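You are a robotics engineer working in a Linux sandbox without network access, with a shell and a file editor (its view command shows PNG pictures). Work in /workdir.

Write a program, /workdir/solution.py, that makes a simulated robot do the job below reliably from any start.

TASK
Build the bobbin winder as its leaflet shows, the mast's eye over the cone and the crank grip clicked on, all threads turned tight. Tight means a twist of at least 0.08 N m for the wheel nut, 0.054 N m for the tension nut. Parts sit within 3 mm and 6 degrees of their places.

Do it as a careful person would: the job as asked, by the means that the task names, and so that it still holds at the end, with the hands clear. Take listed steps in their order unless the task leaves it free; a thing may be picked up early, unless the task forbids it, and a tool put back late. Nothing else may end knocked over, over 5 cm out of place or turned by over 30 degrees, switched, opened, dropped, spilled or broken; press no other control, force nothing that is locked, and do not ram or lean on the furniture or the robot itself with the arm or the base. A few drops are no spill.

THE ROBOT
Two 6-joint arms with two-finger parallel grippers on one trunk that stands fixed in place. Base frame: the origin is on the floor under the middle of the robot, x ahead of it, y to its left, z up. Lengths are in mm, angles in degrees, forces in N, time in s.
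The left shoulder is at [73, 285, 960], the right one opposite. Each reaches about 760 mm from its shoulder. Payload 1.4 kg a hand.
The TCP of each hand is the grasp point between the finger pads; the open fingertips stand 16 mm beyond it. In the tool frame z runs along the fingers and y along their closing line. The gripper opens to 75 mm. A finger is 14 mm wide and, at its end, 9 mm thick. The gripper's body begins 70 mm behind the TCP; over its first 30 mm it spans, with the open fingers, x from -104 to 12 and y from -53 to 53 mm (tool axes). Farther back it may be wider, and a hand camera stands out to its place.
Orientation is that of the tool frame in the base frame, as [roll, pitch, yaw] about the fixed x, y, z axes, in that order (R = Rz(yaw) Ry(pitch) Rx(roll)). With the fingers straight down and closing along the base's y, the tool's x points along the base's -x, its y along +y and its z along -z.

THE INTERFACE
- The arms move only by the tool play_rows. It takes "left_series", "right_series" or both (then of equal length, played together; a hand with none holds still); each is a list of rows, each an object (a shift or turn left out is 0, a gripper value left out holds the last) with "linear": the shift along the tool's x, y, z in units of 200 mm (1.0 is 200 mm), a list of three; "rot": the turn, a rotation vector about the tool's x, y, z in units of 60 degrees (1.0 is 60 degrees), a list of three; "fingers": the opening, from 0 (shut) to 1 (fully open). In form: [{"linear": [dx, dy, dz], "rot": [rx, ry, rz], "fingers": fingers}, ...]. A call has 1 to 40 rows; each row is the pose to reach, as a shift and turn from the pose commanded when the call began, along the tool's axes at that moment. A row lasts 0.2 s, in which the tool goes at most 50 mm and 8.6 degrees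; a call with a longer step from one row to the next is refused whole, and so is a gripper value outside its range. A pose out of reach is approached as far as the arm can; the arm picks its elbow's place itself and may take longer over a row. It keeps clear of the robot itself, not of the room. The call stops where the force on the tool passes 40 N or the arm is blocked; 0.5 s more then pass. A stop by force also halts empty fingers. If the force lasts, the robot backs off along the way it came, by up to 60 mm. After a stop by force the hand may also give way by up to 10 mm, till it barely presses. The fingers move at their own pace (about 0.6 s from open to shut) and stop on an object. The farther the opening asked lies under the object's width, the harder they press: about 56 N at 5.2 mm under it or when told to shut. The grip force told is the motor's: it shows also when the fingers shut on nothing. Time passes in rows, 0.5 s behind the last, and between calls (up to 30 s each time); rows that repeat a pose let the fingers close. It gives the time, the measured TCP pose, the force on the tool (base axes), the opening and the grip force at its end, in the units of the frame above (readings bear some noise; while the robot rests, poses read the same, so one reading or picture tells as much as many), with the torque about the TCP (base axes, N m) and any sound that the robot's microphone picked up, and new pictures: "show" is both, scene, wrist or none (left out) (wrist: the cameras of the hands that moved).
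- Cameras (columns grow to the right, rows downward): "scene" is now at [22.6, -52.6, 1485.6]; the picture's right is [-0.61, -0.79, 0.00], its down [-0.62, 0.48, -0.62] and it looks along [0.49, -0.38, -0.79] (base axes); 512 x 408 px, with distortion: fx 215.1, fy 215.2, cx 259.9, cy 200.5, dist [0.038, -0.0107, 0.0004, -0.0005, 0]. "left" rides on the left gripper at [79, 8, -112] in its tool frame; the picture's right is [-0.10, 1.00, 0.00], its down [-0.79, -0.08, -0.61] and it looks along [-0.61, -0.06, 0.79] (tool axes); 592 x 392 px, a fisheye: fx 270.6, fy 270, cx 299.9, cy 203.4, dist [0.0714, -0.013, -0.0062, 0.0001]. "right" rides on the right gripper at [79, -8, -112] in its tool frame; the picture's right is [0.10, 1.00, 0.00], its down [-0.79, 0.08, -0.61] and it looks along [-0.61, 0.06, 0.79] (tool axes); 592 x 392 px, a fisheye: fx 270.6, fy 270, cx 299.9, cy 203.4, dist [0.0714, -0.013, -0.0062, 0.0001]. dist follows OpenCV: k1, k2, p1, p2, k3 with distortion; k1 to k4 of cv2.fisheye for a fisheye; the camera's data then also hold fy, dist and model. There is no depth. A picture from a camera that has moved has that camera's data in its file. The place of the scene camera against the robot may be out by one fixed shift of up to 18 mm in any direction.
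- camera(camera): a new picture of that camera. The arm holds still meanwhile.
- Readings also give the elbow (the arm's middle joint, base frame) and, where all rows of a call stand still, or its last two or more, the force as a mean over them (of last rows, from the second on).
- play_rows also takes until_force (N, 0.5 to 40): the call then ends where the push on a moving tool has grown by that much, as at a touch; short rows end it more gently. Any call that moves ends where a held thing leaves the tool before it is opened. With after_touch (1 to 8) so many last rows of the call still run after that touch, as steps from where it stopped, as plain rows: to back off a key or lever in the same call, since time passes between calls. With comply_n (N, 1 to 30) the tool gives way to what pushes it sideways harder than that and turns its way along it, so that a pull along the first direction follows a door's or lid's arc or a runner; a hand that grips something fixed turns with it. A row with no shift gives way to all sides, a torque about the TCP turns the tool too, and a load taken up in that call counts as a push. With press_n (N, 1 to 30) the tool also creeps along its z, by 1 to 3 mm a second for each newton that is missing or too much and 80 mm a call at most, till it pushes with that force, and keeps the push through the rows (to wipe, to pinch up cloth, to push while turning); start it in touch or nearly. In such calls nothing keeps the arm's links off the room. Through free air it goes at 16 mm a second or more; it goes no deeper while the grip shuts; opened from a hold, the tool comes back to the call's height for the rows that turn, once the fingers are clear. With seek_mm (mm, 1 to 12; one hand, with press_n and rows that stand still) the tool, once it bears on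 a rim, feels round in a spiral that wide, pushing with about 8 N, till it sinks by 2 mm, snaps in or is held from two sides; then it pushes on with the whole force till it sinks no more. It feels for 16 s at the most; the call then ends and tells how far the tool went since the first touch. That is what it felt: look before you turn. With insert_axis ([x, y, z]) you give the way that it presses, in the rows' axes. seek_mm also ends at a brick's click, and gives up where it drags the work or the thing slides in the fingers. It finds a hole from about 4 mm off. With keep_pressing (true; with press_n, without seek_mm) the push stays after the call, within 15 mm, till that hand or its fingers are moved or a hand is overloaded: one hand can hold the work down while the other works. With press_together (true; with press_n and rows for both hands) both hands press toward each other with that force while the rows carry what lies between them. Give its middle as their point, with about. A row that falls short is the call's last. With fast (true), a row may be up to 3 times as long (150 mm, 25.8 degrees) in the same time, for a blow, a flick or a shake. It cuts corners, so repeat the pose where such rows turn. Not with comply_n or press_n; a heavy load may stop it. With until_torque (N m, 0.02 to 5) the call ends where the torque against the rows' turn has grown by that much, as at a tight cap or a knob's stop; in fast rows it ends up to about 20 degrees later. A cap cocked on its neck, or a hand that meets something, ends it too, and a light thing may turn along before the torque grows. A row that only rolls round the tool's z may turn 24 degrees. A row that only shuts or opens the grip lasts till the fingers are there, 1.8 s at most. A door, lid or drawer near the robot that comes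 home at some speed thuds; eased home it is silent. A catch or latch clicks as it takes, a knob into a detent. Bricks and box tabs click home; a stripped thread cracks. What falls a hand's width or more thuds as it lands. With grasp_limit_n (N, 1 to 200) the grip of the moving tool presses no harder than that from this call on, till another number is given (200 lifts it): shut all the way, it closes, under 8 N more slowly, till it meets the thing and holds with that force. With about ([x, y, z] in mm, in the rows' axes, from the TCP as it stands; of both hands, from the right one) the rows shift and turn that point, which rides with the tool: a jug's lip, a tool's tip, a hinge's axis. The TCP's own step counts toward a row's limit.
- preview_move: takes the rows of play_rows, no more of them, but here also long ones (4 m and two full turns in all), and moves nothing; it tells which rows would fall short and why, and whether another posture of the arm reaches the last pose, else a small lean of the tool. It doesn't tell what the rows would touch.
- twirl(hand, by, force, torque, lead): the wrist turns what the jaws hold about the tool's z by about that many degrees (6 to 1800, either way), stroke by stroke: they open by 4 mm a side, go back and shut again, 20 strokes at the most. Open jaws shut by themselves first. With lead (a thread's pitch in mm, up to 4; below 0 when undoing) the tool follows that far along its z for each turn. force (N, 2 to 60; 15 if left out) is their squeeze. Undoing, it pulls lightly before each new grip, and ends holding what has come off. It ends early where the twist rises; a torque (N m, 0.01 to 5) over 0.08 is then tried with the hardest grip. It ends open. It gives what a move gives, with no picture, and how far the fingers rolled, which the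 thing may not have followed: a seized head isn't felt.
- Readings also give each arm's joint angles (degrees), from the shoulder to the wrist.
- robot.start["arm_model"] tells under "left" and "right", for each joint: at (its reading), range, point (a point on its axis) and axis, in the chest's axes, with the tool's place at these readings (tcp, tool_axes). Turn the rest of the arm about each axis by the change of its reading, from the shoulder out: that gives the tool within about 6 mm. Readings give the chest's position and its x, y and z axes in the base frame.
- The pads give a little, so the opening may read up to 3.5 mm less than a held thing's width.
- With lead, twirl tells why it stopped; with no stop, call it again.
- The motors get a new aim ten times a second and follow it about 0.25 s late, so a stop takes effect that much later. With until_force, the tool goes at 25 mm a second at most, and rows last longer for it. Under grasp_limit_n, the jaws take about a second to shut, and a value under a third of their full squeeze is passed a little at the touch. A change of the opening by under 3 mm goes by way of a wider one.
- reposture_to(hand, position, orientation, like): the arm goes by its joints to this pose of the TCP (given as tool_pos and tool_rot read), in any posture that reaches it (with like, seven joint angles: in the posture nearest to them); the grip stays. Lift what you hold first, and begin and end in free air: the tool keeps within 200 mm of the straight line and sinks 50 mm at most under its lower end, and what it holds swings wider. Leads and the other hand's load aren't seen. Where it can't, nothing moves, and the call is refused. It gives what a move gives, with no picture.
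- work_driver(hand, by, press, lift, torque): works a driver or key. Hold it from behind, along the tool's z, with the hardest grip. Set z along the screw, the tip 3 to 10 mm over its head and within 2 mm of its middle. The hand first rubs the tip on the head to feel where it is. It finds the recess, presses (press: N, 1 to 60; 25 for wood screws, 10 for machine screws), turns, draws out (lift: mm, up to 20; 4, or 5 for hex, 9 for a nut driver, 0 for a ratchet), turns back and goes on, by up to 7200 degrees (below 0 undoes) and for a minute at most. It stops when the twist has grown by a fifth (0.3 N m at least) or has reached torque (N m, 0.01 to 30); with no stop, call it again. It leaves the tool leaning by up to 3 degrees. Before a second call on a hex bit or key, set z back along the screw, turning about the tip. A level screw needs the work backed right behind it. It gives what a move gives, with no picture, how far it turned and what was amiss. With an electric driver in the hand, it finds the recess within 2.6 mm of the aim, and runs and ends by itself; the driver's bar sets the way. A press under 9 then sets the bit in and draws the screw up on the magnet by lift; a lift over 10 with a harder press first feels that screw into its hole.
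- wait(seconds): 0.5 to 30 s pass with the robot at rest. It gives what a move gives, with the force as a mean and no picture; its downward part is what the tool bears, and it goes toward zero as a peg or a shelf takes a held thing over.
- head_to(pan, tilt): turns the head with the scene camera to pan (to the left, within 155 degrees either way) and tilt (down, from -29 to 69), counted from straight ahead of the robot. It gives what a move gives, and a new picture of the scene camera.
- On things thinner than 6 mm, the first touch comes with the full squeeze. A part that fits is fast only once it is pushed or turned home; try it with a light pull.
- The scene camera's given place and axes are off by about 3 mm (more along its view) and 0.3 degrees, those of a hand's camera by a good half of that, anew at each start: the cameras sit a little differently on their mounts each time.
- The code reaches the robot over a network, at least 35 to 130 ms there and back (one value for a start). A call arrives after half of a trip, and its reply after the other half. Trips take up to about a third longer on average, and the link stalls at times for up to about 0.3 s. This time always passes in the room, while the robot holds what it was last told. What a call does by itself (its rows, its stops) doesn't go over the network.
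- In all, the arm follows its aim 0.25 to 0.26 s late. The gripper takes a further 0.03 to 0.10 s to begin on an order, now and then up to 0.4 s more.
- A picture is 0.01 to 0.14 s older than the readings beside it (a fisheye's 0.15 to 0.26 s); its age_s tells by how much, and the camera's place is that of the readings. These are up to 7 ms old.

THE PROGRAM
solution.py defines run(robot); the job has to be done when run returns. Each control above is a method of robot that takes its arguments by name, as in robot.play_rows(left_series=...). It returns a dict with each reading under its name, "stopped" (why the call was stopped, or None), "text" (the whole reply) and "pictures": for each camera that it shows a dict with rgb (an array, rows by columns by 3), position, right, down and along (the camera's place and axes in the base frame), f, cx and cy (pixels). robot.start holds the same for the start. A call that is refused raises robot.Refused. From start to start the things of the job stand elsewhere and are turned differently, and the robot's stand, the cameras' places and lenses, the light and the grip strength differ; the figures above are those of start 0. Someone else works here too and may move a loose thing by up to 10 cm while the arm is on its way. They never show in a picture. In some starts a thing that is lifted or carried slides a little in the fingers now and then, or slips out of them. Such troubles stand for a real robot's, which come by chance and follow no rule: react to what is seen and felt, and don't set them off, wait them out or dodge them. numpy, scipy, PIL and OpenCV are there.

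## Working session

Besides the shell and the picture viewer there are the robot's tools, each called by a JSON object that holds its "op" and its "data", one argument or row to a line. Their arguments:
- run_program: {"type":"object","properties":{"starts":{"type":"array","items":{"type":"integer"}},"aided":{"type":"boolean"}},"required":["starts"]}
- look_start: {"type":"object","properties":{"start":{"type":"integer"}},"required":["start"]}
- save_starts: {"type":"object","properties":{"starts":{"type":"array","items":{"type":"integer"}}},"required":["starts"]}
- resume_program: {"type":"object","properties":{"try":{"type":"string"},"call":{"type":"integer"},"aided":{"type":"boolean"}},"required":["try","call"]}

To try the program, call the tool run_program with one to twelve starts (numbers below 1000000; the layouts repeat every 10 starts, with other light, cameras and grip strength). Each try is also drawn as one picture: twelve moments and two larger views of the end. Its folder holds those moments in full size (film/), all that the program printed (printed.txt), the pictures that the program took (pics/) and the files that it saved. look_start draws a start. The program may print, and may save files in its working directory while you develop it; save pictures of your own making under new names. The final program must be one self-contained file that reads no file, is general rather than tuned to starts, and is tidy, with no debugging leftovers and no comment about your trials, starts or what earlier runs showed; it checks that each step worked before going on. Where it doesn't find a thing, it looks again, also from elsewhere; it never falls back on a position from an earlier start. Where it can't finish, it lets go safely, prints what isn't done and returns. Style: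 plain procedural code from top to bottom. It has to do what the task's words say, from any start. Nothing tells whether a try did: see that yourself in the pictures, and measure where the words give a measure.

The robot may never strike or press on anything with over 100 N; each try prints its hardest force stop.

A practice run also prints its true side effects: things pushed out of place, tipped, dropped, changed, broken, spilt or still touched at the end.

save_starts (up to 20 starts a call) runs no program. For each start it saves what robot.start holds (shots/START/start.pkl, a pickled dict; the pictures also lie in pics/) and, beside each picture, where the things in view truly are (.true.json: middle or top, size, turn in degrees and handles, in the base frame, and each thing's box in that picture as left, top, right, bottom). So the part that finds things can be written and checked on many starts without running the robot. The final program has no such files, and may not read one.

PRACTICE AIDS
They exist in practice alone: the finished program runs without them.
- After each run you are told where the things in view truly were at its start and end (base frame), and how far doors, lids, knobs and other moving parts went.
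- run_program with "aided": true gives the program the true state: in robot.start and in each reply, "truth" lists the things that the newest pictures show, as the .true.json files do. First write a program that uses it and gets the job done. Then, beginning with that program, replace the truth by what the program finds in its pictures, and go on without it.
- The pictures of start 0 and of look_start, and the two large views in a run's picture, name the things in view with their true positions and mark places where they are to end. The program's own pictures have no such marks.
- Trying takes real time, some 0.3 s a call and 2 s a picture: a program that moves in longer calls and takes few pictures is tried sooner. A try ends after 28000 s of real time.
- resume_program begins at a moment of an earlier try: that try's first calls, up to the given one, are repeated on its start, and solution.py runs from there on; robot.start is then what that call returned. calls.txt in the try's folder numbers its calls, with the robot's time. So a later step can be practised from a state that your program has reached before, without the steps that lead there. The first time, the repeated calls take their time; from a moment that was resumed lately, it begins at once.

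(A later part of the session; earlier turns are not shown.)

```bash
cd /workdir; cat src/d_see.py
```

```text
# ------------------------------------------------------------------ pictures

# Ridges of the +y finger that show in its hand's camera, from the pad outward.
FINGER_BACK = np.array([(5.9, 2.7, 14.7), (7.75, 6.4, -14.3), (8.4, 14.5, -35.3)])
FINGER_FRONT = np.array([(-6.4, 0, 14.7), (-17.1, 0, 2.7), (-34.6, 0, -24.3)])


def camera_pose(picture):
    left, _, right = np.linalg.svd(np.column_stack([picture["right"], picture["down"], picture["along"]]))
    return pose(left @ right, picture["position"])


def project(view, points):
    """Pixels of points that are given in the camera's frame."""
    lens, k = view.lens, view.lens["dist"]
    x, y, z = np.moveaxis(points, -1, 0)
    r = np.hypot(x, y) + 1e-9
    if lens["model"] == "fisheye":
        angle = np.minimum(np.arctan2(r, z), 1.5)
        scale = angle * np.polyval([*k[::-1], 1], angle ** 2) / r
        x, y = x * scale, y * scale
    else:
        x, y = x / np.maximum(z, r / 1.8), y / np.maximum(z, r / 1.8)
        q = x * x + y * y
        scale = np.polyval([k[4], k[1], k[0], 1], q)
        x, y = x * scale + 2 * k[2] * x * y + k[3] * (q + 2 * x * x), y * scale + k[2] * (q + 2 * y * y) + 2 * k[3] * x * y
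    return np.stack([x * lens["f"] + lens["cx"], y * lens["fy"] + lens["cy"]], -1)


def pixels(view, points):
    return project(view, apply(inv(view.T), points))


def rays(view, uv):
    """Directions in the base frame of these pixels."""
    lens = view.lens
    matrix = np.array([[lens["f"], 0, lens["cx"]], [0, lens["fy"], lens["cy"]], [0, 0, 1]])
    undistort = cv2.fisheye.undistortPoints if lens["model"] == "fisheye" else cv2.undistortPoints
    xy = undistort(np.array(uv, float).reshape(-1, 1, 2), matrix, np.array(lens["dist"], float))[:, 0]
    return unit(np.column_stack([xy, np.ones(len(xy))])) @ view.T[:3, :3].T


def at_height(view, uv, z):
    along = rays(view, uv)
    return view.T[:3, 3] + along * ((z - view.T[2, 3]) / np.minimum(along[:, 2:], -0.02))


def sample(image, uv, smooth=cv2.INTER_LINEAR):
    """The image's values at these pixels; zero outside it."""
    flat = np.reshape(uv, (-1, 2)).astype(np.float32)
    padded = np.resize(flat, (len(flat) // 1024 + 1, 1024, 2))
    values = cv2.remap(image, padded, None, smooth).reshape(-1, *image.shape[2:])
    return values[:len(flat)].reshape(np.shape(uv)[:-1] + image.shape[2:])


def shown(view, uv):
    return sample(view.open, uv, cv2.INTER_NEAREST) > 0


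def mount(hand, fault=None):
    """The camera's pose in the tool frame."""
    arm = job.arms[hand]
    return arm.mount @ motion((arm.fault if fault is None else fault)[..., 6:12])


def eye_of(view, fault=None):
    return tool_at(view.hand, view.q + bend(view.hand, view.q, view.play, fault), fault) @ mount(view.hand, fault)


def view_of(picture, hand=None):
    """A picture with its camera's pose and a mask of the pixels that the hand leaves open."""
    lens = {key: picture[key] for key in ("f", "fy", "cx", "cy", "dist", "model")}
    view = Record(rgb=picture["rgb"], lens=lens, hand=hand, T=camera_pose(picture), maps={})
    logs = cv2.GaussianBlur(np.log(view.rgb.astype(np.float32) + 20), (0, 0), 0.9)
    view.slopes = cv2.Sobel(logs, -1, 1, 0) / 8, cv2.Sobel(logs, -1, 0, 1) / 8
    view.open = np.zeros(view.rgb.shape[:2], np.uint8)
    view.open[3:-3, 3:-3] = 1
    if hand:
        arm = job.arms[hand]
        view.q, view.play, view.width = arm.q, arm.play, arm.width
        view.T = eye_of(view)
        rows, columns = np.indices(view.open.shape)
        view.open[np.hypot(columns - lens["cx"], rows - lens["cy"]) > 300] = 0
        hidden = np.zeros_like(view.open)
        hidden[272:, 125:475] = 1
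        outline = np.vstack([[(6, 0, 15)], FINGER_BACK, [(8, 23, -48), (8, 26, -66), (-20, 20, -75), (-60, 0, -62)], FINGER_FRONT[::-1]])
        for side in (1, -1):
            finger = (outline + [0, arm.width / 2, 0]) * [1, side, 1]
            cv2.fillPoly(hidden, [project(view, apply(inv(mount(hand)), finger)).round().astype(np.int32)], 1)
        view.open[cv2.dilate(hidden, np.ones((5, 5), np.uint8)) > 0] = 0
    return view


def look(hand):
    return view_of(job.robot.camera(camera=hand)["pictures"][hand], hand)


# ------------------------------------------------------------------ outlines

def circuit(s, gap):
    """Centres and outward directions of points round a solid."""
    a, b = s.half
    count = max(4, int(np.pi / 2 * s.r.max() / gap)) if s.r.max() > 1 else 1
    corners = np.array([(a, b), (-a, b), (-a, -b), (a, -b), (a, b)])
    centres, angles = [], []
    for k in range(4):
        straight = int(np.ceil(norm(corners[k + 1] - corners[k]) / gap))
        share = np.r_[np.zeros(count), (np.arange(straight) + 0.5) / max(straight, 1)]
        centres.append(corners[k] + share[:, None] * (corners[k + 1] - corners[k]))
        angles.append((k + np.r_[(np.arange(count) + 0.5) / count, np.ones(straight)]) * np.pi / 2)
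    centres, angles = np.vstack(centres), np.concatenate(angles)
    return np.column_stack([centres, 0 * angles]), np.column_stack([np.cos(angles), np.sin(angles), 0 * angles])


def solid_edges(s, eye, gap):
    """Rows of place, tangent, outward direction and weight (1 for the outline, 0.5 for a ridge)."""
    eye = apply(inv(s.T), eye)
    centres, out = circuit(s, gap)
    r, z = np.r_[s.bore, s.r, s.bore, s.bore], np.r_[s.z[0], s.z, s.z[-1], s.z[0]]
    dr, dz = np.diff(r), np.diff(z)
    length = np.hypot(dr, dz) + 1e-9
    nr, nz = dz / length, -dr / length
    facing = nr[:, None] * (np.sum((eye - centres) * out, 1) - r[:-1, None]) + nz[:, None] * (eye[2] - z[:-1, None])
    rows = []
    for i in range(1, len(r) - (1 if s.bore else 2)):
        below, above = facing[i - 1] > 0, facing[i] > 0
        if dr[i - 1] * dz[i] - dz[i - 1] * dr[i] > 0:
            sharp = nr[i - 1] * nr[i] + nz[i - 1] * nz[i] < 0.75
            rows.append(np.column_stack([centres + r[i] * out + z[i] * UP, np.cross(UP, out),
                                         unit((nr[i - 1] + nr[i]) * out + (nz[i - 1] + nz[i]) * UP),
                                         np.where(below != above, 1, 0.5)])[(below != above) | (below & sharp)])
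    corner = abs(out[:, :2]).min(1) > 1e-6
    for i in np.flatnonzero(dz[:len(r) - 3] > 1.5):
        before, after = np.roll(facing[i], 1), np.roll(facing[i], -1)
        lines = [(out[k], centres[k], 0.5) for k in np.flatnonzero(corner & (before > 0) & (after > 0) & (r[i] < 1))]
        for k in np.flatnonzero((facing[i] > 0) != (after > 0)):
            share, j = facing[i, k] / (facing[i, k] - after[k]), (k + 1) % len(out)
            lines.append((unit(out[k] + share * (out[j] - out[k])), centres[k if corner[k] else j], 1))
        for side, centre, weight in lines:
            count = int(length[i] / gap) + 1
            along = (np.arange(count)[:, None] + 0.5) / count
            rest = np.r_[unit(dr[i] * side + dz[i] * UP), nr[i] * side + nz[i] * UP, weight]
            rows.append(np.column_stack([centre + (r[i] + along * dr[i]) * side + (z[i] + along * dz[i]) * UP, np.tile(rest, (count, 1))]))
    E = np.vstack(rows)
    return np.column_stack([apply(s.T, E[:, :3]), E[:, 3:6] @ s.T[:3, :3].T, E[:, 6:9] @ s.T[:3, :3].T, E[:, 9]])


def hides(s, points, eye, grow=0.0):
    """Which points the solid hides from the eye."""
    back = inv(s.T)
    points = apply(back, points)
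    way = apply(back, eye) - points
    way[abs(way) < 1e-6] = 1e-6
    wide = s.half + s.r.max() + grow
    a, b = (np.r_[-wide, s.z[0] - grow] - points) / way, (np.r_[wide, s.z[-1] + grow] - points) / way
    enter, leave = np.maximum(np.minimum(a, b).max(1), 0), np.minimum(np.maximum(a, b).min(1), 1)
    hit = leave > enter
    if hit.any():
        share = enter[hit, None] + (leave - enter)[hit, None] * (np.arange(24) + 0.5) / 24
        inside = points[hit, None] + share[..., None] * way[hit, None]
        radius = norm(np.maximum(abs(inside[..., :2]) - s.half, 0), axis=-1)
        hit[hit] = ((radius < np.interp(inside[..., 2], s.z, s.r) + grow) & (radius >= s.bore - grow)).any(1)
    return hit


def outline(view, shape, T, cover=()):
    """The edges of a shape at T that neither it nor the solids in cover hide, in the shape's frame."""
    eye = apply(inv(T), view.T[:3, 3])
    gap = np.clip(norm(eye) / 130, 1, 3)
    E = np.vstack([solid_edges(s, eye, gap * (2.5 if s.half.max() > 20 else 1)) for s in shape])
    for s in shape:
        E = E[~hides(s, E[:, :3] + 0.3 * E[:, 6:9] + 0.3 * unit(eye - E[:, :3]), eye)]
    for s in cover:
        E = E[~hides(s, apply(T, E[:, :3] + 2.5 * unit(eye - E[:, :3])), view.T[:3, 3], 0.8)]
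    return E


def in_picture(view, E, T):
    """Pixels and outward normals of edge points."""
    seen = inv(view.T) @ T
    uv, ahead, outside = project(view, apply(seen, E[:, :3] + 0.1 * np.array([0 * E[:, :3], E[:, 3:6], E[:, 6:9]])))
    normal = unit(ahead - uv)[:, ::-1] * [1, -1]
    return uv, normal * np.where(np.sum(normal * (outside - uv), 1) < 0, -1, 1)[:, None]


def nearest_edges(image, uv, normal, reach):
    """Distance along each normal to the likeliest edge in the picture, and that edge's contrast."""
    offsets = np.arange(-reach - 1, reach + 1.01, 0.5)
    colours = sample(image, uv[:, None] + offsets[:, None] * normal[:, None], cv2.INTER_CUBIC)
    slope = norm(colours[:, 2:] - colours[:, :-2], axis=2)
    contrast = (slope / (colours[:, 1:-1].mean(2) + 25))[:, 1:-1]
    contrast = contrast * ((slope[:, 1:-1] >= slope[:, :-2]) & (slope[:, 1:-1] > slope[:, 2:]))
    best = np.argmax(np.clip(contrast, 0, 0.15) ** 0.5 * np.exp(-0.5 * (offsets[2:-2] / (0.6 * reach)) ** 2), 1)
    i = np.arange(len(uv))
    a, b, c = slope[i, best], slope[i, best + 1], slope[i, best + 2]
    return offsets[best + 2] + 0.25 * np.clip((a - c) / np.minimum(a - 2 * b + c, -1e-6), -1, 1), contrast[i, best]


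def fit_edges(view, edges_at, T, spread, reaches, expected=None):
    """Fits edges to the picture from the pose T on. spread is the doubt about the expected pose.

    Gives the pose, what the picture tells about it (info), the share of edges that were met
    (score) and their number.
    """
    image, expected, grown = view.rgb.astype(np.float32), T if expected is None else expected, 0.0
    prior = np.zeros((7, 7))
    prior[:6, :6], prior[6, 6] = inv(spread) if np.ndim(spread) == 2 else np.diag(1 / np.square(spread)), 1 / 0.3 ** 2
    for reach in reaches:
        E, uv, normal = edges_at(T)
        if len(E) < 8:
            return Record(T=expected, info=np.zeros((6, 6)), score=0.0, count=0, view=view)
        offset, contrast = nearest_edges(image, uv, normal, reach)
        offset = offset - grown
        met = np.clip(contrast / 0.06, 0, 1) ** 2 / (1 + (offset / (0.3 * reach + 0.2)) ** 2) ** 2
        moved = project(view, apply(inv(view.T) @ T, E[:, :3] + 0.05 * np.eye(3)[:, None]))
        slopes = np.sum((moved - uv) * normal, -1).T / 0.05
        J = np.column_stack([np.radians(np.cross(E[:, :3], slopes)), slopes, np.ones(len(E))])
        weight = met * E[:, 9] / (0.45 * reach) ** 2
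        info = J.T @ (J * weight[:, None])
        step = np.linalg.solve(info + prior, J.T @ (weight * offset) - prior @ np.r_[step_of(inv(expected) @ T), grown])
        T, grown = T @ motion(step[:6]), grown + step[6]
    info = info[:6, :6] - np.outer(info[6, :6], info[6, :6]) / (info[6, 6] + prior[6, 6])
    return Record(T=T, info=info, score=np.average(met, weights=E[:, 9]), count=len(E), view=view)


def visible_edges(view, shape, T, cover):
    E = outline(view, shape, T, cover)
    uv, normal = in_picture(view, E, T)
    keep = shown(view, uv)
    return E[keep], uv[keep], normal[keep]


def edge_strength(view, uv, normal):
    across = sample(view.slopes[0], uv) * normal[..., :1] + sample(view.slopes[1], uv) * normal[..., 1:]
    return np.minimum(norm(across, axis=-1), 0.1)


def fit(view, shape, T, spread, search=0.0, cover=(), guesses=(np.eye(4),)):
    """Fits a shape that is expected at T. Each guess about it is first shifted by up to search mm on the level."""
    starts, distance = [(0, T)], norm(T[:3, 3] - view.T[:3, 3])
    if search:
        grid = np.arange(0, search + 0.1, distance / 200)
        grid = np.r_[-grid[:0:-1], grid]
        shifts = np.stack(np.meshgrid(grid, grid, [0]), -1).reshape(-1, 3)
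        for start in T @ np.array(guesses):
            E, _, normal = visible_edges(view, shape, start, cover)
            some = slice(None, None, len(E) // 110 + 1)
            if len(E) > 8:
                places = pixels(view, apply(start, E[some, :3]) + shifts[:, None])
                scores = (edge_strength(view, places, normal[some]) * shown(view, places)) @ E[some, 9] / E[some, 9].sum()
                scores *= 1 - 0.2 * (norm(shifts, axis=1) / search) ** 2
                for _ in range(max(3 // len(guesses), 1)):
                    best = shifts[np.argmax(scores)]
                    starts.append((scores.max(), shift(*best) @ start))
                    scores[norm(shifts - best, axis=1) < distance / 70] = 0
    reaches = (7, 5, 4, 3, 3, 2, 2) if len(guesses) > 1 else (4, 3, 3, 2, 2)
    starts.sort(key=lambda start: -start[0])
    return max((fit_edges(view, lambda at: visible_edges(view, shape, at, cover), start, spread, reaches, T)
                for rating, start in starts[:4] if rating >= 0.8 * starts[0][0]), key=lambda found: found.score)


def fit_fingers(view):
    rows = []
    for ridge, out in ((FINGER_BACK, (0, 1, 0)), (FINGER_FRONT, (-1, -1, 0))):
        for a, b in zip(ridge, ridge[1:]):
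            points = a + np.linspace(0.08, 0.92, 12)[:, None] * (b - a) + [0, view.width / 2, 0]
            rows.append(np.column_stack([points, np.tile(np.r_[unit(b - a), out, 1], (12, 1))]))
    E = np.vstack(rows)
    E = np.vstack([E, E * [1, -1, 1, 1, -1, 1, 1, -1, 1, 1]])
    return fit_edges(view, lambda at: (E, *in_picture(view, E, at)), view.T @ inv(mount(view.hand)),
                     (0.3, 0.3, 0.3, 2, 2, 2), (8, 6, 4, 3, 2, 2))


# ------------------------------------------------------------------ calibration

def remember(found, site=None):
    """Keeps a fit for the calibration: of a thing that stands at this site, or of the hand's own fingers."""
    view = found.view
    doubt = np.array([0.15, 0.15, 0.15, 0.6, 0.6, 0.6] if site else [0.1, 0.1, 0.1, 0.5, 0.5, 0.5])
    weight = found.info - found.info @ np.linalg.solve(found.info + np.diag(doubt ** -2), found.info)
    job.sightings.append(Record(hand=view.hand, q=view.q, play=view.play, seen=inv(view.T) @ found.T,
                                weight=weight, site=site, slopes=None))


def sighting_miss(s, fault):
    if s.site is None:
        return step_of(mount(s.hand, fault) @ s.seen)
    return step_of(inv(s.site.T) @ eye_of(s, fault) @ s.seen)


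def calibrate():
    """Adjusts both arms' faults, and the sites, to all sightings."""
    sites, size = list({id(s.site): s.site for s in job.sightings if s.site}.values()), len(USUAL_FAULT)
    column = {id(site): 2 * size + 3 * i for i, site in enumerate(sites)}
    prior = np.r_[np.tile(FAULT_SPREAD, 2), np.full(3 * len(sites), 30.0)] ** -2
    for _ in range(3):
        info = np.diag(prior)
        pull = prior * np.concatenate([USUAL_FAULT - job.arms[hand].fault for hand in HANDS] + [np.zeros(3 * len(sites))])
        for s in job.sightings:
            fault = job.arms[s.hand].fault
            miss = sighting_miss(s, fault)
            if s.slopes is None:
                s.slopes = (sighting_miss(s, fault + 0.01 * np.eye(size)) - miss).T / 0.01
            J, used = s.slopes, size * HANDS.index(s.hand) + np.arange(size)
            if s.site:
                J, used = np.column_stack([J, -np.eye(6)[:, 2:5]]), np.r_[used, column[id(s.site)] + np.arange(3)]
            weight = s.weight / (1 + miss @ s.weight @ miss / 20)
            info[np.ix_(used, used)] += J.T @ weight @ J
            pull[used] -= J.T @ weight @ miss
        step = np.linalg.solve(info, pull)
        for i, hand in enumerate(HANDS):
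            job.arms[hand].fault = job.arms[hand].fault + step[size * i:size * (i + 1)]
        for site in sites:
            site.T = site.T @ motion(np.r_[0, 0, step[column[id(site)]:][:3], 0])
```

```bash
cd /workdir; cat src/f_find.py src/g_plan.py
```

```text
# ------------------------------------------------------------------ finding the parts

def on_bench(points, margin=0.0):
    """Which points lie over the part of the bench where the winder's parts can be."""
    x, y = np.moveaxis(apply(inv(job.bench), points)[..., :2], -1, 0)
    return (x > -430 + margin) & (x < 200) & (y > margin - job.wall) & (y < 160 - margin) & (
        apply(inv(job.leaflet), points)[..., 0] < 200 * (y < (inv(job.bench) @ job.leaflet)[1, 3] - LEAFLET_WIDTH / 2) - margin)


def tints(view):
    """For each pixel, how much lighter, redder and yellower than the table it is."""
    if not hasattr(view, "tints"):
        r, g, b = np.moveaxis(np.log(view.rgb.astype(np.float32) + 10), 2, 0)
        image = np.dstack([(r + g + b) / 3, r - g, g - b])
        uv = np.stack(np.meshgrid(np.arange(4, image.shape[1], 8.0), np.arange(4, image.shape[0], 8.0)), -1)
        table = shown(view, uv) & on_bench(at_height(view, uv, TABLE), 15).reshape(uv.shape[:2])
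        cells = sample(image, uv)
        usual = np.median(cells[table if table.sum() > 20 else shown(view, uv)], 0)
        plain = (table & np.all(abs(cells - usual) < (0.35, 0.06, 0.06), -1)).astype(np.float32)
        light = cv2.GaussianBlur(plain * (cells[..., 0] - usual[0]), (0, 0), 4) / (cv2.GaussianBlur(plain, (0, 0), 4) + 0.02)
        view.tints = image - usual
        view.tints[..., 0] -= cv2.resize(light, image.shape[1::-1])
    return view.tints


def silhouette(view, shape, T, cover):
    """Pixels that a shape at T covers, and the solids in cover leave open."""
    corners = pixels(view, np.vstack([apply(s.T, np.array([(x, y, z) for x in (-1, 1) for y in (-1, 1) for z in s.z[[0, -1]]])
                                            * np.r_[s.half + s.r.max(), 1]) for s in placed(shape, T)]))
    low, high = corners.min(0), corners.max(0)
    step = max(np.sqrt(np.prod(high - low) / 500), 0.7)
    uv = np.stack(np.meshgrid(np.arange(low[0], high[0], step), np.arange(low[1], high[1], step)), -1).reshape(-1, 2)
    uv = uv[shown(view, uv)] if len(uv) else uv
    if len(uv) < 10:
        return uv[:0]
    eye, along = view.T[:3, 3], rays(view, uv)
    covered = np.any([hides(s, eye + 1000 * along, eye) for s in placed(shape, T)], 0)
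    for s in cover:
        covered &= ~hides(s, eye + (norm(T[:3, 3] - eye) - 12) * along, eye)
    return uv[covered]


def likeness(tint, kind):
    """How well pixels match the colour of this kind of thing, from 0 to 1."""
    light, red, yellow = LOOKS[kind]
    hue = np.exp(-0.5 * ((tint[..., 1] - red) ** 2 + (tint[..., 2] - yellow) ** 2) / (0.05 + 0.22 * np.hypot(red, yellow)) ** 2)
    return hue * np.clip(tint[..., 0] / light, 0, 1) if light else hue


def sharpness(view, points):
    """How well a picture shows these points; zero where it doesn't."""
    eye = view.T[:3, 3]
    over_trunk = eye[0] + (points[..., 0] - eye[0]) * (eye[2] - 855) / (eye[2] - points[..., 2]) < 172
    return shown(view, pixels(view, points)) * ~(over_trunk & (eye[2] > 855)) * (200 / norm(points - eye, axis=-1)) ** 3


def best_views(views, point, count):
    rated = sorted(((sharpness(view, point + [(0, 0, 0), (12, 0, 0), (-12, 0, 0), (0, 12, 0), (0, -12, 0)]).min(), i)
                    for i, view in enumerate(views)), reverse=True)
    return [views[i] for rate, i in rated[:count] if rate > 0.15 * rated[0][0]]


def blur_of(view, thing):
    """The doubt about the camera's own pose, as it bears on a thing in the picture."""
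    return np.diag(np.repeat([0.3, 0.5 + norm(thing.T[:3, 3] - view.T[:3, 3]) / 200], 3) ** 2)


def fit_thing(view, thing, search=0.0):
    cover = others(thing, thing.T[:3, 3])
    found = fit(view, thing.shape, thing.T, thing.doubt + blur_of(view, thing), search, cover)
    covered = silhouette(view, thing.shape, found.T, cover)
    found.colour = likeness(sample(tints(view), covered), thing.kind).mean() if len(covered) else 0.0
    found.good = found.score > 0.42 and found.colour > 0.15
    return found


def sight(view, thing, search=0.0):
    """Fits a thing in a picture; a good fit corrects its pose and narrows the doubt about it."""
    found, blur = fit_thing(view, thing, search), blur_of(view, thing)
    if found.good:
        weight = found.info - found.info @ np.linalg.solve(found.info + inv(blur), found.info)
        thing.T = thing.T @ motion(thing.doubt @ np.linalg.solve(thing.doubt + blur, step_of(inv(thing.T) @ found.T)))
        thing.doubt = inv(inv(thing.doubt) + weight)
    return found


def suppose(thing, T, across, tipping=0.3, high=0.3):
    """Takes a thing to be at T, give or take so many mm across, degrees of tipping and mm in height."""
    round_ = lean(T) < 20 and thing.kind not in ("board", "block", "wheel", "mast")
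    frame = np.kron(np.eye(2), T[:3, :3])
    thing.T, thing.doubt = T, frame.T @ np.diag(np.square([tipping, tipping, 0.3 if round_ else 3, across, across, high])) @ frame


def middle_of(thing):
    return apply(thing.T, (-12, -8, 90) if thing.kind == "mast" else (0, 0, thing.shape[0].z[-1] / 2))


CELL = 2.0
BENCH_GRID = np.stack(np.meshgrid(np.arange(-450, 200, CELL), np.arange(-640, 180, CELL), [0], indexing="ij"), -1)[:, :, 0]


def bench_map(views, kind, height):
    """Points of the bench at this height, and how much all pictures together show this kind's colour there."""
    points = apply(job.bench, BENCH_GRID + height * UP)
    total, weights = np.zeros(points.shape[:2]), np.full(points.shape[:2], 0.01)
    for view in views:
        if height not in view.maps:
            view.maps[height] = pixels(view, points).astype(np.float32), sharpness(view, points).astype(np.float16)
        uv, weight = view.maps[height]
        total += weight * cv2.remap(likeness(tints(view), kind).astype(np.float32), uv, None, cv2.INTER_LINEAR)
        weights += weight
    return points, (total / weights).astype(np.float32)


def patches(views, kind, height, half, radius, count, taken):
    """Level poses, best first, of patches of this kind's colour that have the form of a rounded slab."""
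    points, like = bench_map(views, kind, height)
    side = np.arange(-int((max(half) + radius + 14) / CELL), int((max(half) + radius + 14) / CELL) + 1) * CELL
    cells, yaws, scores = np.stack(np.meshgrid(side, side, indexing="ij"), -1), np.arange(0, 180, min(180, 330 / (max(half) + 1e-9))), []
    for yaw in yaws:
        out = norm(np.maximum(abs(cells @ turn("z", yaw)[:2, :2]) - half, 0), axis=-1) - radius
        inside, around = out < 0, (out > 4) & (out < 12)
        scores.append(cv2.filter2D(like, -1, (inside / inside.sum() - 1.3 * around / around.sum()).astype(np.float32)))
    best, found = np.max(scores, 0) * on_bench(points) * np.exp(-(np.maximum(BENCH_GRID[..., 1] - 20, 0) / 70) ** 2), []
    for thing in taken:
        s = placed(thing.shape, thing.T)[0]
        best[norm(np.maximum(abs(apply(inv(s.T), points))[..., :2] - s.half, 0), axis=-1) < s.r.max() + 3] = 0
    while len(found) < count and best.max() > 0.04:
        i, j = np.unravel_index(np.argmax(best), best.shape)
        yaw = heading(job.bench[:3, 0]) + yaws[np.argmax([score[i, j] for score in scores])]
        found.append((best[i, j], shift(*points[i, j, :2], TABLE) @ turn("z", yaw)))
        best[norm(points - points[i, j], axis=-1) < radius + max(half) + 10] = 0
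    return found


def judge(views, thing, search):
    """A guess: how well the thing, as it is supposed to be, explains its best pictures, and its fitted pose."""
    fits = [sight(view, thing, search) for view in best_views(views, middle_of(thing), 3)]
    return Record(rating=sum(found.score + 0.25 * found.colour for found in fits) * 1.1 / (len(fits) + 0.4), T=thing.T, doubt=thing.doubt)


def upright(thing):
    return thing.T is not None and lean(thing.T) < 20


def first(kind):
    return next((thing for thing in job.things if thing.kind == kind and thing.T is not None), None)


def turn_to_crank(views, wheel, within=180):
    """Turns the wheel's pose to where the light top of its crank pin shows; tells whether it showed."""
    poses, light = wheel.T @ turn("z", np.arange(-within, within, 1.5)), 0
    tops, views = apply(poses, [(*CRANK, CRANK_TOP)])[:, 0], best_views(views, wheel.T[:3, 3], 3)
    beside = [apply(poses @ turn("z", angle), [(*CRANK, CRANK_TOP)])[:, 0] for angle in (-10, 10)]
    cover = others(wheel, wheel.T[:3, 3]) + placed(wheel.shape[:1], wheel.T)
    for view in views:
        tint = cv2.GaussianBlur(tints(view), (0, 0), 1.2)
        top, rim = sample(tint, pixels(view, tops)), sample(tint, pixels(view, np.array(beside))).mean(0)
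        free = shown(view, pixels(view, tops)) & ~np.any([hides(s, tops, view.T[:3, 3], 2) for s in cover], 0)
        light = light + free * (top[:, 0] - rim[:, 0] - 0.3 * abs(top[:, 1]) + 0.3 * rim[:, 1]) / len(views)
    if np.max(light) < 0.3:
        return False
    found = fit(views[0], wheel.shape[1:], poses[np.argmax(light)], (0.05, 0.05, 0.05, 1.5, 1.5, 0.1), 1.5, cover)
    wheel.T = found.T if found.score > 0.35 and len(views) == 1 else poses[np.argmax(light)]
    return found.score > 0.35


def guess_upright(views, thing):
    """Guesses about a thing that stands on the table or on one of the board's stands."""
    body, board = thing.shape[0], first("board")
    taken = [t for t in job.things if t is not thing and upright(t) and (t is not board or LOOKS[thing.kind] == WOOD)]
    found, guesses = patches(views, thing.kind, 6 * round(min(0.6 * body.z[-1], 24) / 6), body.half, body.r.max(), 9, taken), []
    places = [(strength, T) for strength, T in found if strength > 0.25 * found[0][0]]
    if board and thing.kind in ("washer", "disc"):
        places += [(0.8, T) for T in board.T @ shift(np.array([-60, 0, 60]), 0, STAND)
                   if all(norm((T - t.T)[:2, 3]) > 15 for t in taken)]
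    for strength, T in places:
        suppose(thing, T, 7)
        if thing.kind == "wheel":
            judge(views, thing, 16)
            turn_to_crank(views, thing)
            suppose(thing, thing.T, 4)
        guesses.append(judge(views, thing, 6 + 0.3 * max(body.r.max(), body.z[-1] / 2, body.half.min())))
        guesses[-1].rating += 0.25 * strength
    return guesses


def guess_rod(views, rod):
    """Guesses about the rod in either end of its block."""
    guesses, block = [], first("block")
    for x in (-25, 25) if block else ():
        suppose(rod, block.T @ shift(x, 0, 6), 1.5, 1.5)
        guesses.append(judge(views, rod, 3))
    return guesses


def ridge(views, starts, ends, radius):
    """How clearly the pictures show a thin bar between each start and end."""
    total = np.zeros(starts.shape[:-1])
    for view in views:
        points = starts[..., None, :] + np.linspace(0.1, 0.9, 14)[:, None] * (ends - starts)[..., None, :]
        across = unit(np.cross((ends - starts)[..., None, :], points - view.T[:3, 3]))
        uv = pixels(view, points)
        step = pixels(view, points + across) - uv
        reach = radius + 2 / norm(step, axis=-1, keepdims=True)
        middle, left, right = (sample(tints(view), uv + side * reach * step) for side in (0, 1, -1))
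        contrast = np.minimum(norm(middle - left, axis=-1), norm(middle - right, axis=-1)) - 2 * abs(middle[..., 1:]).max(-1) * 0.2
        total = total + (np.clip(contrast, 0, 0.3) * shown(view, uv)).mean(-1)
    return total / max(len(views), 1) / 0.3


def rate_mast(views, poses):
    """How clearly the pictures show the mast's black foot, its stem and its arm in these poses (rows)."""
    foot, neck, bend, eye = np.moveaxis(apply(poses, [(0, 0, 0), (0, 0, MAST_FOOT), (0, 0, MAST_TOP), (*MAST_EYE, MAST_TOP)]), 1, 0)
    along = apply(poses, np.array([3, 8, 15, 22, 29, 36, 41, -11, -8, 52, 55])[:, None] * UP)
    black = sum(likeness(sample(tints(view), pixels(view, along)), "tyre") for view in views) / len(views)
    sunk = np.maximum(TABLE + 2 - np.minimum(np.minimum(foot[:, 2], bend[:, 2]), eye[:, 2]), 0) / 20 + (eye[:, 2] - TABLE) / 1000
    return np.column_stack([0.5 * ridge(views, foot, neck, 5) + 0.8 * (black[:, :7].mean(1) - black[:, 7:].mean(1)),
                            ridge(views, neck, bend, 2), ridge(views, bend, eye, 2) - sunk])


def polish_mast(views, mast, T):
    """A list with the guess that comes of nudging this pose of the mast, or an empty one."""
    near = best_views(views, apply(T, (0, 0, 90)), 4)
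    for size in (1, 0.7, 0.4) if near else ():
        nudges = motion(job.rng.normal(0, size, (300, 6)) * (1.2, 1.2, 4, 1.5, 1.5, 2) * (np.arange(300) > 0)[:, None])
        tried = T @ shift(0, 0, 60) @ nudges @ shift(0, 0, -60)
        shows = rate_mast(near, tried)
        T, shows = tried[np.argmax(shows.sum(1))], shows[np.argmax(shows.sum(1))]
    if not near or shows.min() < 0.15 or not on_bench(apply(T, [(0, 0, 20), (0, 0, MAST_TOP)]), -15).all():
        return []
    suppose(mast, T, 2, 2, 1.5)
    guess = judge(views, mast, 0)
    guess.rating = 0.75 * guess.rating + 0.25 * shows.min() + 0.3 * shows.mean()
    return [guess]


def guess_mast(views, mast):
    """Guesses about the lying mast: first its black foot, then its stem, then its arm."""
    guesses, taken = [], [t for t in job.things if t is not mast and upright(t) and t.kind not in ("block", "rod")]
    for _, foot in patches(views, "tyre", 6, np.array([16.0, 0.0]), 4.5, 5, taken):
        yaw, rise, side = (a.ravel() for a in np.meshgrid(np.r_[-13:14, 167:194], np.arange(-2, 13, 2.0), (-2, 0, 2)))
        poses = foot @ turn("z", yaw) @ shift(0, side, 5) @ turn("y", 90 - rise) @ shift(0, 0, -MAST_FOOT / 2)
        stems = ridge(best_views(views, foot[:3, 3], 4), *np.moveaxis(apply(poses, [(0, 0, MAST_FOOT), (0, 0, MAST_TOP)]), 1, 0), 2)
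        roll, along = (a.ravel() for a in np.meshgrid(np.arange(0, 360, 4.0), np.arange(-12, 13, 2.0)))
        poses = poses[np.argmax(stems - rise / 300)] @ shift(0, 0, along) @ turn("z", roll)
        near = best_views(views, apply(poses[0], (0, 0, 90)), 4)
        if stems.max() > 0.15 and near:
            shows = rate_mast(near, poses).sum(1)
            for _ in range(3):
                guesses += polish_mast(views, mast, poses[np.argmax(shows)])
                shows[abs(wrap(roll - roll[np.argmax(shows)])) < 30] = -9
    return guesses


def guesses_about(views, thing):
    guesses = {"mast": guess_mast, "rod": guess_rod}.get(thing.kind, guess_upright)(views, thing)
    thing.T = None
    return sorted(guesses, key=lambda guess: -guess.rating)


def find(views, thing):
    """Finds a thing in these pictures; where they leave a doubt, it adds closer ones of the likeliest places."""
    checked = []
    for _ in range(6):
        guesses = guesses_about(views, thing)
        if not guesses:
            return False
        best = guesses[0]
        rival = max([g.rating for g in guesses if norm((g.T - best.T) @ (-30, 0, 0, 1) if thing.kind == "mast" else (g.T - best.T)[:3, 3]) > 15
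                     and thing.kind != "disc"], default=0)
        unchecked = [g for g in guesses if all(norm((g.T - T)[:3, 3]) > 25 for T in checked)]
        if best.rating > max(0.8, rival + 0.2) or best.rating > 0.7 and not any(g is best for g in unchecked):
            thing.T, thing.doubt = best.T, best.doubt
            return True
        if not unchecked:
            return False
        thing.T = unchecked[0].T
        checked.append(thing.T)
        views.append(look_at(middle_of(thing), 200, before=best_views(views, middle_of(thing), 1), skip=[thing]))
    thing.T = None
    return False


def find_parts(views):
    """Finds the plainest things first, since they tell where the others can't be."""
    for kind in ("wheel", "cone", "board", "block", "rod", "washer", "disc", "disc", "seat", "crank grip", "bobbin",
                 "tension nut", "tyre", "wheel nut", "mast", "spindle", "spring"):
        find(views, new_thing(kind))


# ------------------------------------------------------------------ choosing a grasp

# For each kind: its width where it is held, and how far over its foot the fingers' lowest corner may be.
GRIPS = {"washer": (22, [-2]), "wheel": (26, [13]), "wheel nut": (22, [2]), "crank grip": (17, [17]),
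         "spindle": (18, [12]), "tyre": (27, [2]), "bobbin": (20, [1]), "disc": (26, [-2]), "spring": (11, [4]),
         "tension nut": (18, [2]), "rod": (6, [35, 50, 65]), "seat": (20, [10]), "cone": (29, [45, 62]),
         "mast": (4, [48, 70, 95, 120])}
MAST_ARM_HOLDS = [SHAPES["mast"][2].T @ shift(0, 0, along) for along in (10, 25, 40)]
TILTS, SPINS = np.r_[-150:-20:10, -20:60:5, 60:151:10], np.arange(0, 360, 10.0)
PAD = 9.0           # from the TCP to the middle of the fingertips
MARGIN = 14.0       # by which the fingers open wider than a part
LIFT = 40.0
HOPELESS = 200.0    # a cost at which a move isn't tried


def grasps_of(part, T):
    """Tool poses in the frame of a part at T, by hold and tilt, and by spin."""
    holds = [shift(0, 0, low) for low in GRIPS[part.kind][1]] + (MAST_ARM_HOLDS if part.kind == "mast" else [])
    holds = np.array([hold @ turn("z", heading((T @ hold)[2])) for hold in holds])
    height = 7 * (abs(np.cos(np.radians(TILTS))) + abs(np.sin(np.radians(TILTS))))
    tilted = shift(0, 0, height) @ pointing(0, TILTS) @ shift(0, 0, -PAD)
    return (holds[:, None, None] @ turn("z", SPINS) @ tilted[:, None]).reshape(-1, len(SPINS), 4, 4)


def floor_under(points, below, part):
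    """The height of the table, or of the highest flat top lower than below, under each point."""
    floor = np.full(points.shape[:-1], TABLE)
    for thing in job.things:
        for s in placed(thing.shape[:1], thing.T) if thing is not part and upright(thing) else ():
            if s.r[0] + s.half.min() > 20:
                top = s.T[2, 3] + s.z[1]
                over = norm(np.maximum(abs(apply(inv(s.T), points)[..., :2]) - s.half, 0), axis=-1) < s.r[0] + 2
                floor = np.where(over & (top < below), np.maximum(floor, top), floor)
    return floor


def over_floor(tools, part):
    """How far the tools must be raised to clear what the part lies on, and how far the fingertips then reach under their middle."""
    half = GRIPS[part.kind][0] / 2
    tips = apply(tools, [(x, side * (half + y), 16) for y in (1, 6) for side in (1, -1) for x in (7, -7)]
                 + [(x, side * (half + 10), z) for side in (1, -1) for x, z in FINGER_STEPS])
    middle = apply(tools, [(0, 0, PAD)])[..., 2]
    floor = floor_under(tips, middle + 2, part)
    lift = np.maximum((floor - tips[..., 2]).max(-1), 0)
    higher = np.maximum(tips[..., :2, 2].min(-1), tips[..., 2:4, 2].min(-1))
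    return lift, np.maximum(middle[..., 0], floor.max(-1) + 3) - lift - higher


def tools_for(part, T, grasps):
    return shift(0, 0, over_floor(T @ grasps, part)[0]) @ T @ grasps


def backed_off(tools):
    return shift(0, 0, 12) @ tools @ shift(0, 0, -40)


def crowding(middles, radii, slabs):
    """The cost of coming near the slabs; the first axis counts the poses along one way."""
    return 30 * np.sum(np.exp(-np.maximum(clearance(middles, radii, slabs, 15.0).min(0), -12) / 3) - np.exp(-5), -1)


def rate_tools(hand, tools, part, rise, slabs, own=()):
    """The cost of coming to each tool pose with open fingers, and of going up from it by rise."""
    ways = np.array([shift(0, 0, 4) @ tools, tools @ shift(0, 0, -18), backed_off(tools)]
                    + [shift(0, 0, up) @ tools for up in np.linspace(0, rise, int(rise / 30) + 2)[1:]])
    q = joints_for(hand, ways)
    room, cost = room_in_joints(hand, q).min(0), np.full(tools.shape[:-2], np.inf)
    fine = (room > 0) & (tools[..., 2, 2] < 0.1)
    for some in np.array_split(np.flatnonzero(fine), fine.sum() // 400 + 1) if fine.any() else ():
        joints, count = q.reshape(len(ways), -1, 6)[:, some], 2 * len(FINGER_BALLS)
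        middles, radii = arm_balls(hand, joints, hand_balls(GRIPS[part.kind][0] + MARGIN))
        cost.flat[some] = (crowding(middles[..., :count, :], radii[:count], slabs[1:]) + crowding(middles[:3], radii, own)
                           + crowding(middles[..., count:, :], radii[count:] + 3, slabs)
                           + np.maximum(8 - room.flat[some], 0) ** 2 / 3 + np.sum((joints[0, :, 4:] / (45, 75)) ** 2, -1))
    return cost


def rate_sight(hand, tools, spots, part):
    """The cost of what stands between the hand's camera and these spots."""
    eyes = (tools @ mount(hand))[..., :3, 3]
    return 1.5 * np.maximum(8 - sight_gaps(eyes, spots[..., None, :], obstacles(skip=[part], room=False)), 0)


def rate_taking(hand, part, T, skip=()):
    """The grasps with which a part at T can be taken, and their costs."""
    grasps = grasps_of(part, T)
    tools, bite = tools_for(part, T, grasps), over_floor(T @ grasps, part)[1]
    cost, fine = np.full(bite.shape, np.inf), bite > 0.3
    cost[fine] = 40 * np.exp(-bite[fine] / 1.2) + rate_tools(
        hand, tools[fine], part, LIFT, obstacles(hand, [part, *skip], parked=True), slabs_of([(s, 0) for s in placed(part.shape, T)]))
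    fine = cost < HOPELESS
    if fine.any():
        cost[fine] += rate_sight(hand, tools[fine], apply(tools[fine], [(0, 0, PAD)])[:, 0], part)
    if len(part.shape) == 1:
        fine &= cost == cost.min(1, keepdims=True)
    order = np.argsort(cost[fine])[:200]
    return grasps[fine][order], cost[fine][order]


def rate_aiming(hand, grasps):
    """The cost of guiding a part's foot in these grasps: the camera must show it, and steeply."""
    eye = grasps @ mount(hand)
    slant = np.degrees(np.arccos(unit(eye[..., :3, 3])[..., 2]))
    sideways, down, _ = np.moveaxis(unit(inv(eye)[..., :3, 3]), -1, 0)
    return ((slant / 55) ** 8 + (norm(grasps[..., :3, 3], axis=-1) / 50) ** 2
            + 200 * np.maximum(np.maximum(down - 0.15, -0.55 - down), np.maximum(abs(sideways) - 0.4, 0)))


def rate_putting(hand, part, grasps, goal):
    """The cost of bringing the part to each of the goal's poses (columns) in each grasp (rows)."""
    tools = goal.poses @ grasps[:, None]
    cost = rate_tools(hand, tools, part, goal.rise, obstacles(hand, [part], parked=True)) + goal.costs
    fine = cost < HOPELESS
    if goal.step and fine.any():
        up = shift(0, 0, goal.step.mouth - goal.step.rest + 4)
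        cost[fine] += rate_sight(hand, up @ tools[fine], (up @ goal.poses[0])[:3, 3], part)
        cost += rate_aiming(hand, grasps)[:, None]
    return cost


def with_stroke(cost):
    """Adds to the cost of each spin that of turning on clockwise from it."""
    ahead = np.maximum.accumulate([np.roll(cost, k, -1) for k in range(1, 17)])
    return cost + 0.6 * np.minimum(ahead - np.minimum(cost, HOPELESS), 60).clip(0).mean(0)


def rate_carrying(part, T, goal):
    """For each of the goal's poses, the best plan to bring the part there from T."""
    plans = [Record(cost=np.inf, to=to) for to in goal.poses]
    for hand in HANDS:
        grasps, taking = rate_taking(hand, part, T)
        if len(grasps):
            putting = rate_putting(hand, part, grasps, goal)
            costs = taking[:, None] + (with_stroke(putting) if goal.step and goal.step.twist else putting)
            for plan, column in zip(plans, costs.T):
                if column.min() < plan.cost:
                    vars(plan).update(cost=column.min(), hand=hand, grasp=grasps[np.argmin(column)])
    return sorted(plans, key=lambda plan: plan.cost)


def goal_of(step, part):
    """The poses in which a step may leave its part, with their costs and the height to come down from."""
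    yaws, costs = SPINS, 0.0
    if step.kind == "wheel":
        yaws = np.arange(100.0, 261, 20)
        costs = (abs(wrap(heading(job.base.T[:3, 0]) + yaws - heading(-job.base.T[:3, 3]))) / 60) ** 2
    if step.kind == "mast":
        yaws = np.array([yaw for yaw in (0, 90, 180, 270) if yaw not in part.wrong_yaws[-1:]])
        costs = 30.0 * (yaws != 0)
    place = apply(first(step.host).T, (*step.at, step.rest))
    return Record(poses=pose(job.base.T[:3, :3], place) @ turn("z", yaws), costs=costs, rise=step.top - step.rest + 15, step=step)


def free_places(part, count):
    """A goal of some poses in which the part can rest on the table, away from everything else."""
    rests = np.eye(4)[None]
    if part.kind == "wheel":
        rests = turn("z", np.arange(0, 360, 45))
    if part.kind == "mast":
        rests = (turn("z", np.arange(0, 360, 20))[:, None] @ shift(-90, 0, 5.6) @ turn("y", 91)
                 @ turn("z", np.array([94, -94]) - heading(MAST_EYE))).reshape(-1, 4, 4)
    x, y = np.meshgrid(np.arange(-400, -20, 20.0), np.arange(60 - job.wall, -10, 20.0))
    poses = (job.bench @ shift(x.ravel(), y.ravel(), 0)[:, None] @ rests).reshape(-1, 4, 4)
    poses[:, 2, 3] += TABLE - job.bench[2, 3]
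    poses = np.random.default_rng(len(job.sightings)).permutation(poses)[:4000]
    balls = part_balls(part.shape)
    middles = apply(poses, balls[:, :3])
    gaps = clearance(middles, balls[:, 3], obstacles(skip=[part])[1:], 70.0).min(-1)
    reach = np.min([norm(middles.mean(1) - shoulder(hand), axis=-1) for hand in HANDS], 0)
    costs = 40 * np.exp(-gaps / 14) + 100 * (~on_bench(middles, 25).all(1) | (middles[..., 0].min(1) < 270) | (gaps < 12))
    chosen = np.argsort(np.round((costs + ((reach - 460) / 60) ** 2) / 5), kind="stable")[:count]
    return Record(poses=poses[chosen], costs=costs[chosen], rise=LIFT, step=None)


def plan_detour(part, goal):
    """The best plan to lay the part down elsewhere, with the cost of taking it on from there to the goal."""
    plans = [plan for plan in rate_carrying(part, part.T, free_places(part, 60 if part.kind == "mast" else 12))[:14] if plan.cost < HOPELESS]
    for plan in plans:
        plan.onward = min(rate_carrying(part, plan.to, goal)[0].cost, HOPELESS) if goal else 0.0
    return min(plans, key=lambda plan: plan.cost + plan.onward, default=None)


def hindrance(part):
    """The loose thing that lies on the part or on the base, or badly hinders taking the part, or None."""
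    def cost_without(skip):
        return min(np.min(rate_taking(hand, part, part.T, skip)[1], initial=HOPELESS) for hand in HANDS)

    balls, cost = part_balls(placed(part.shape, part.T)), cost_without([])
    over_base = np.vstack([part_balls(placed([bar((-110, y, 10), (120, y, 10), 6)], job.base.T)) for y in (-48, -24, 0, 24, 48)])
    balls = np.vstack([balls, over_base])
    for thing in sorted(job.things, key=lambda t: t.kind != "mast"):
        if thing is not part and thing.kind in GRIPS and thing.T is not None and thing.seat is None:
            slabs = slabs_of([(s, 0) for s in placed(thing.shape, thing.T)])
            on_top = clearance(balls[:, :3] + np.arange(4, 60, 5)[:, None, None] * UP, balls[:, 3], slabs).min() < 1
            near = norm(middle_of(thing) - middle_of(part)) < 220
            if on_top and not upright(thing) or near and cost > 30 and cost_without([thing]) < cost - 25:
                return thing
    return None
```

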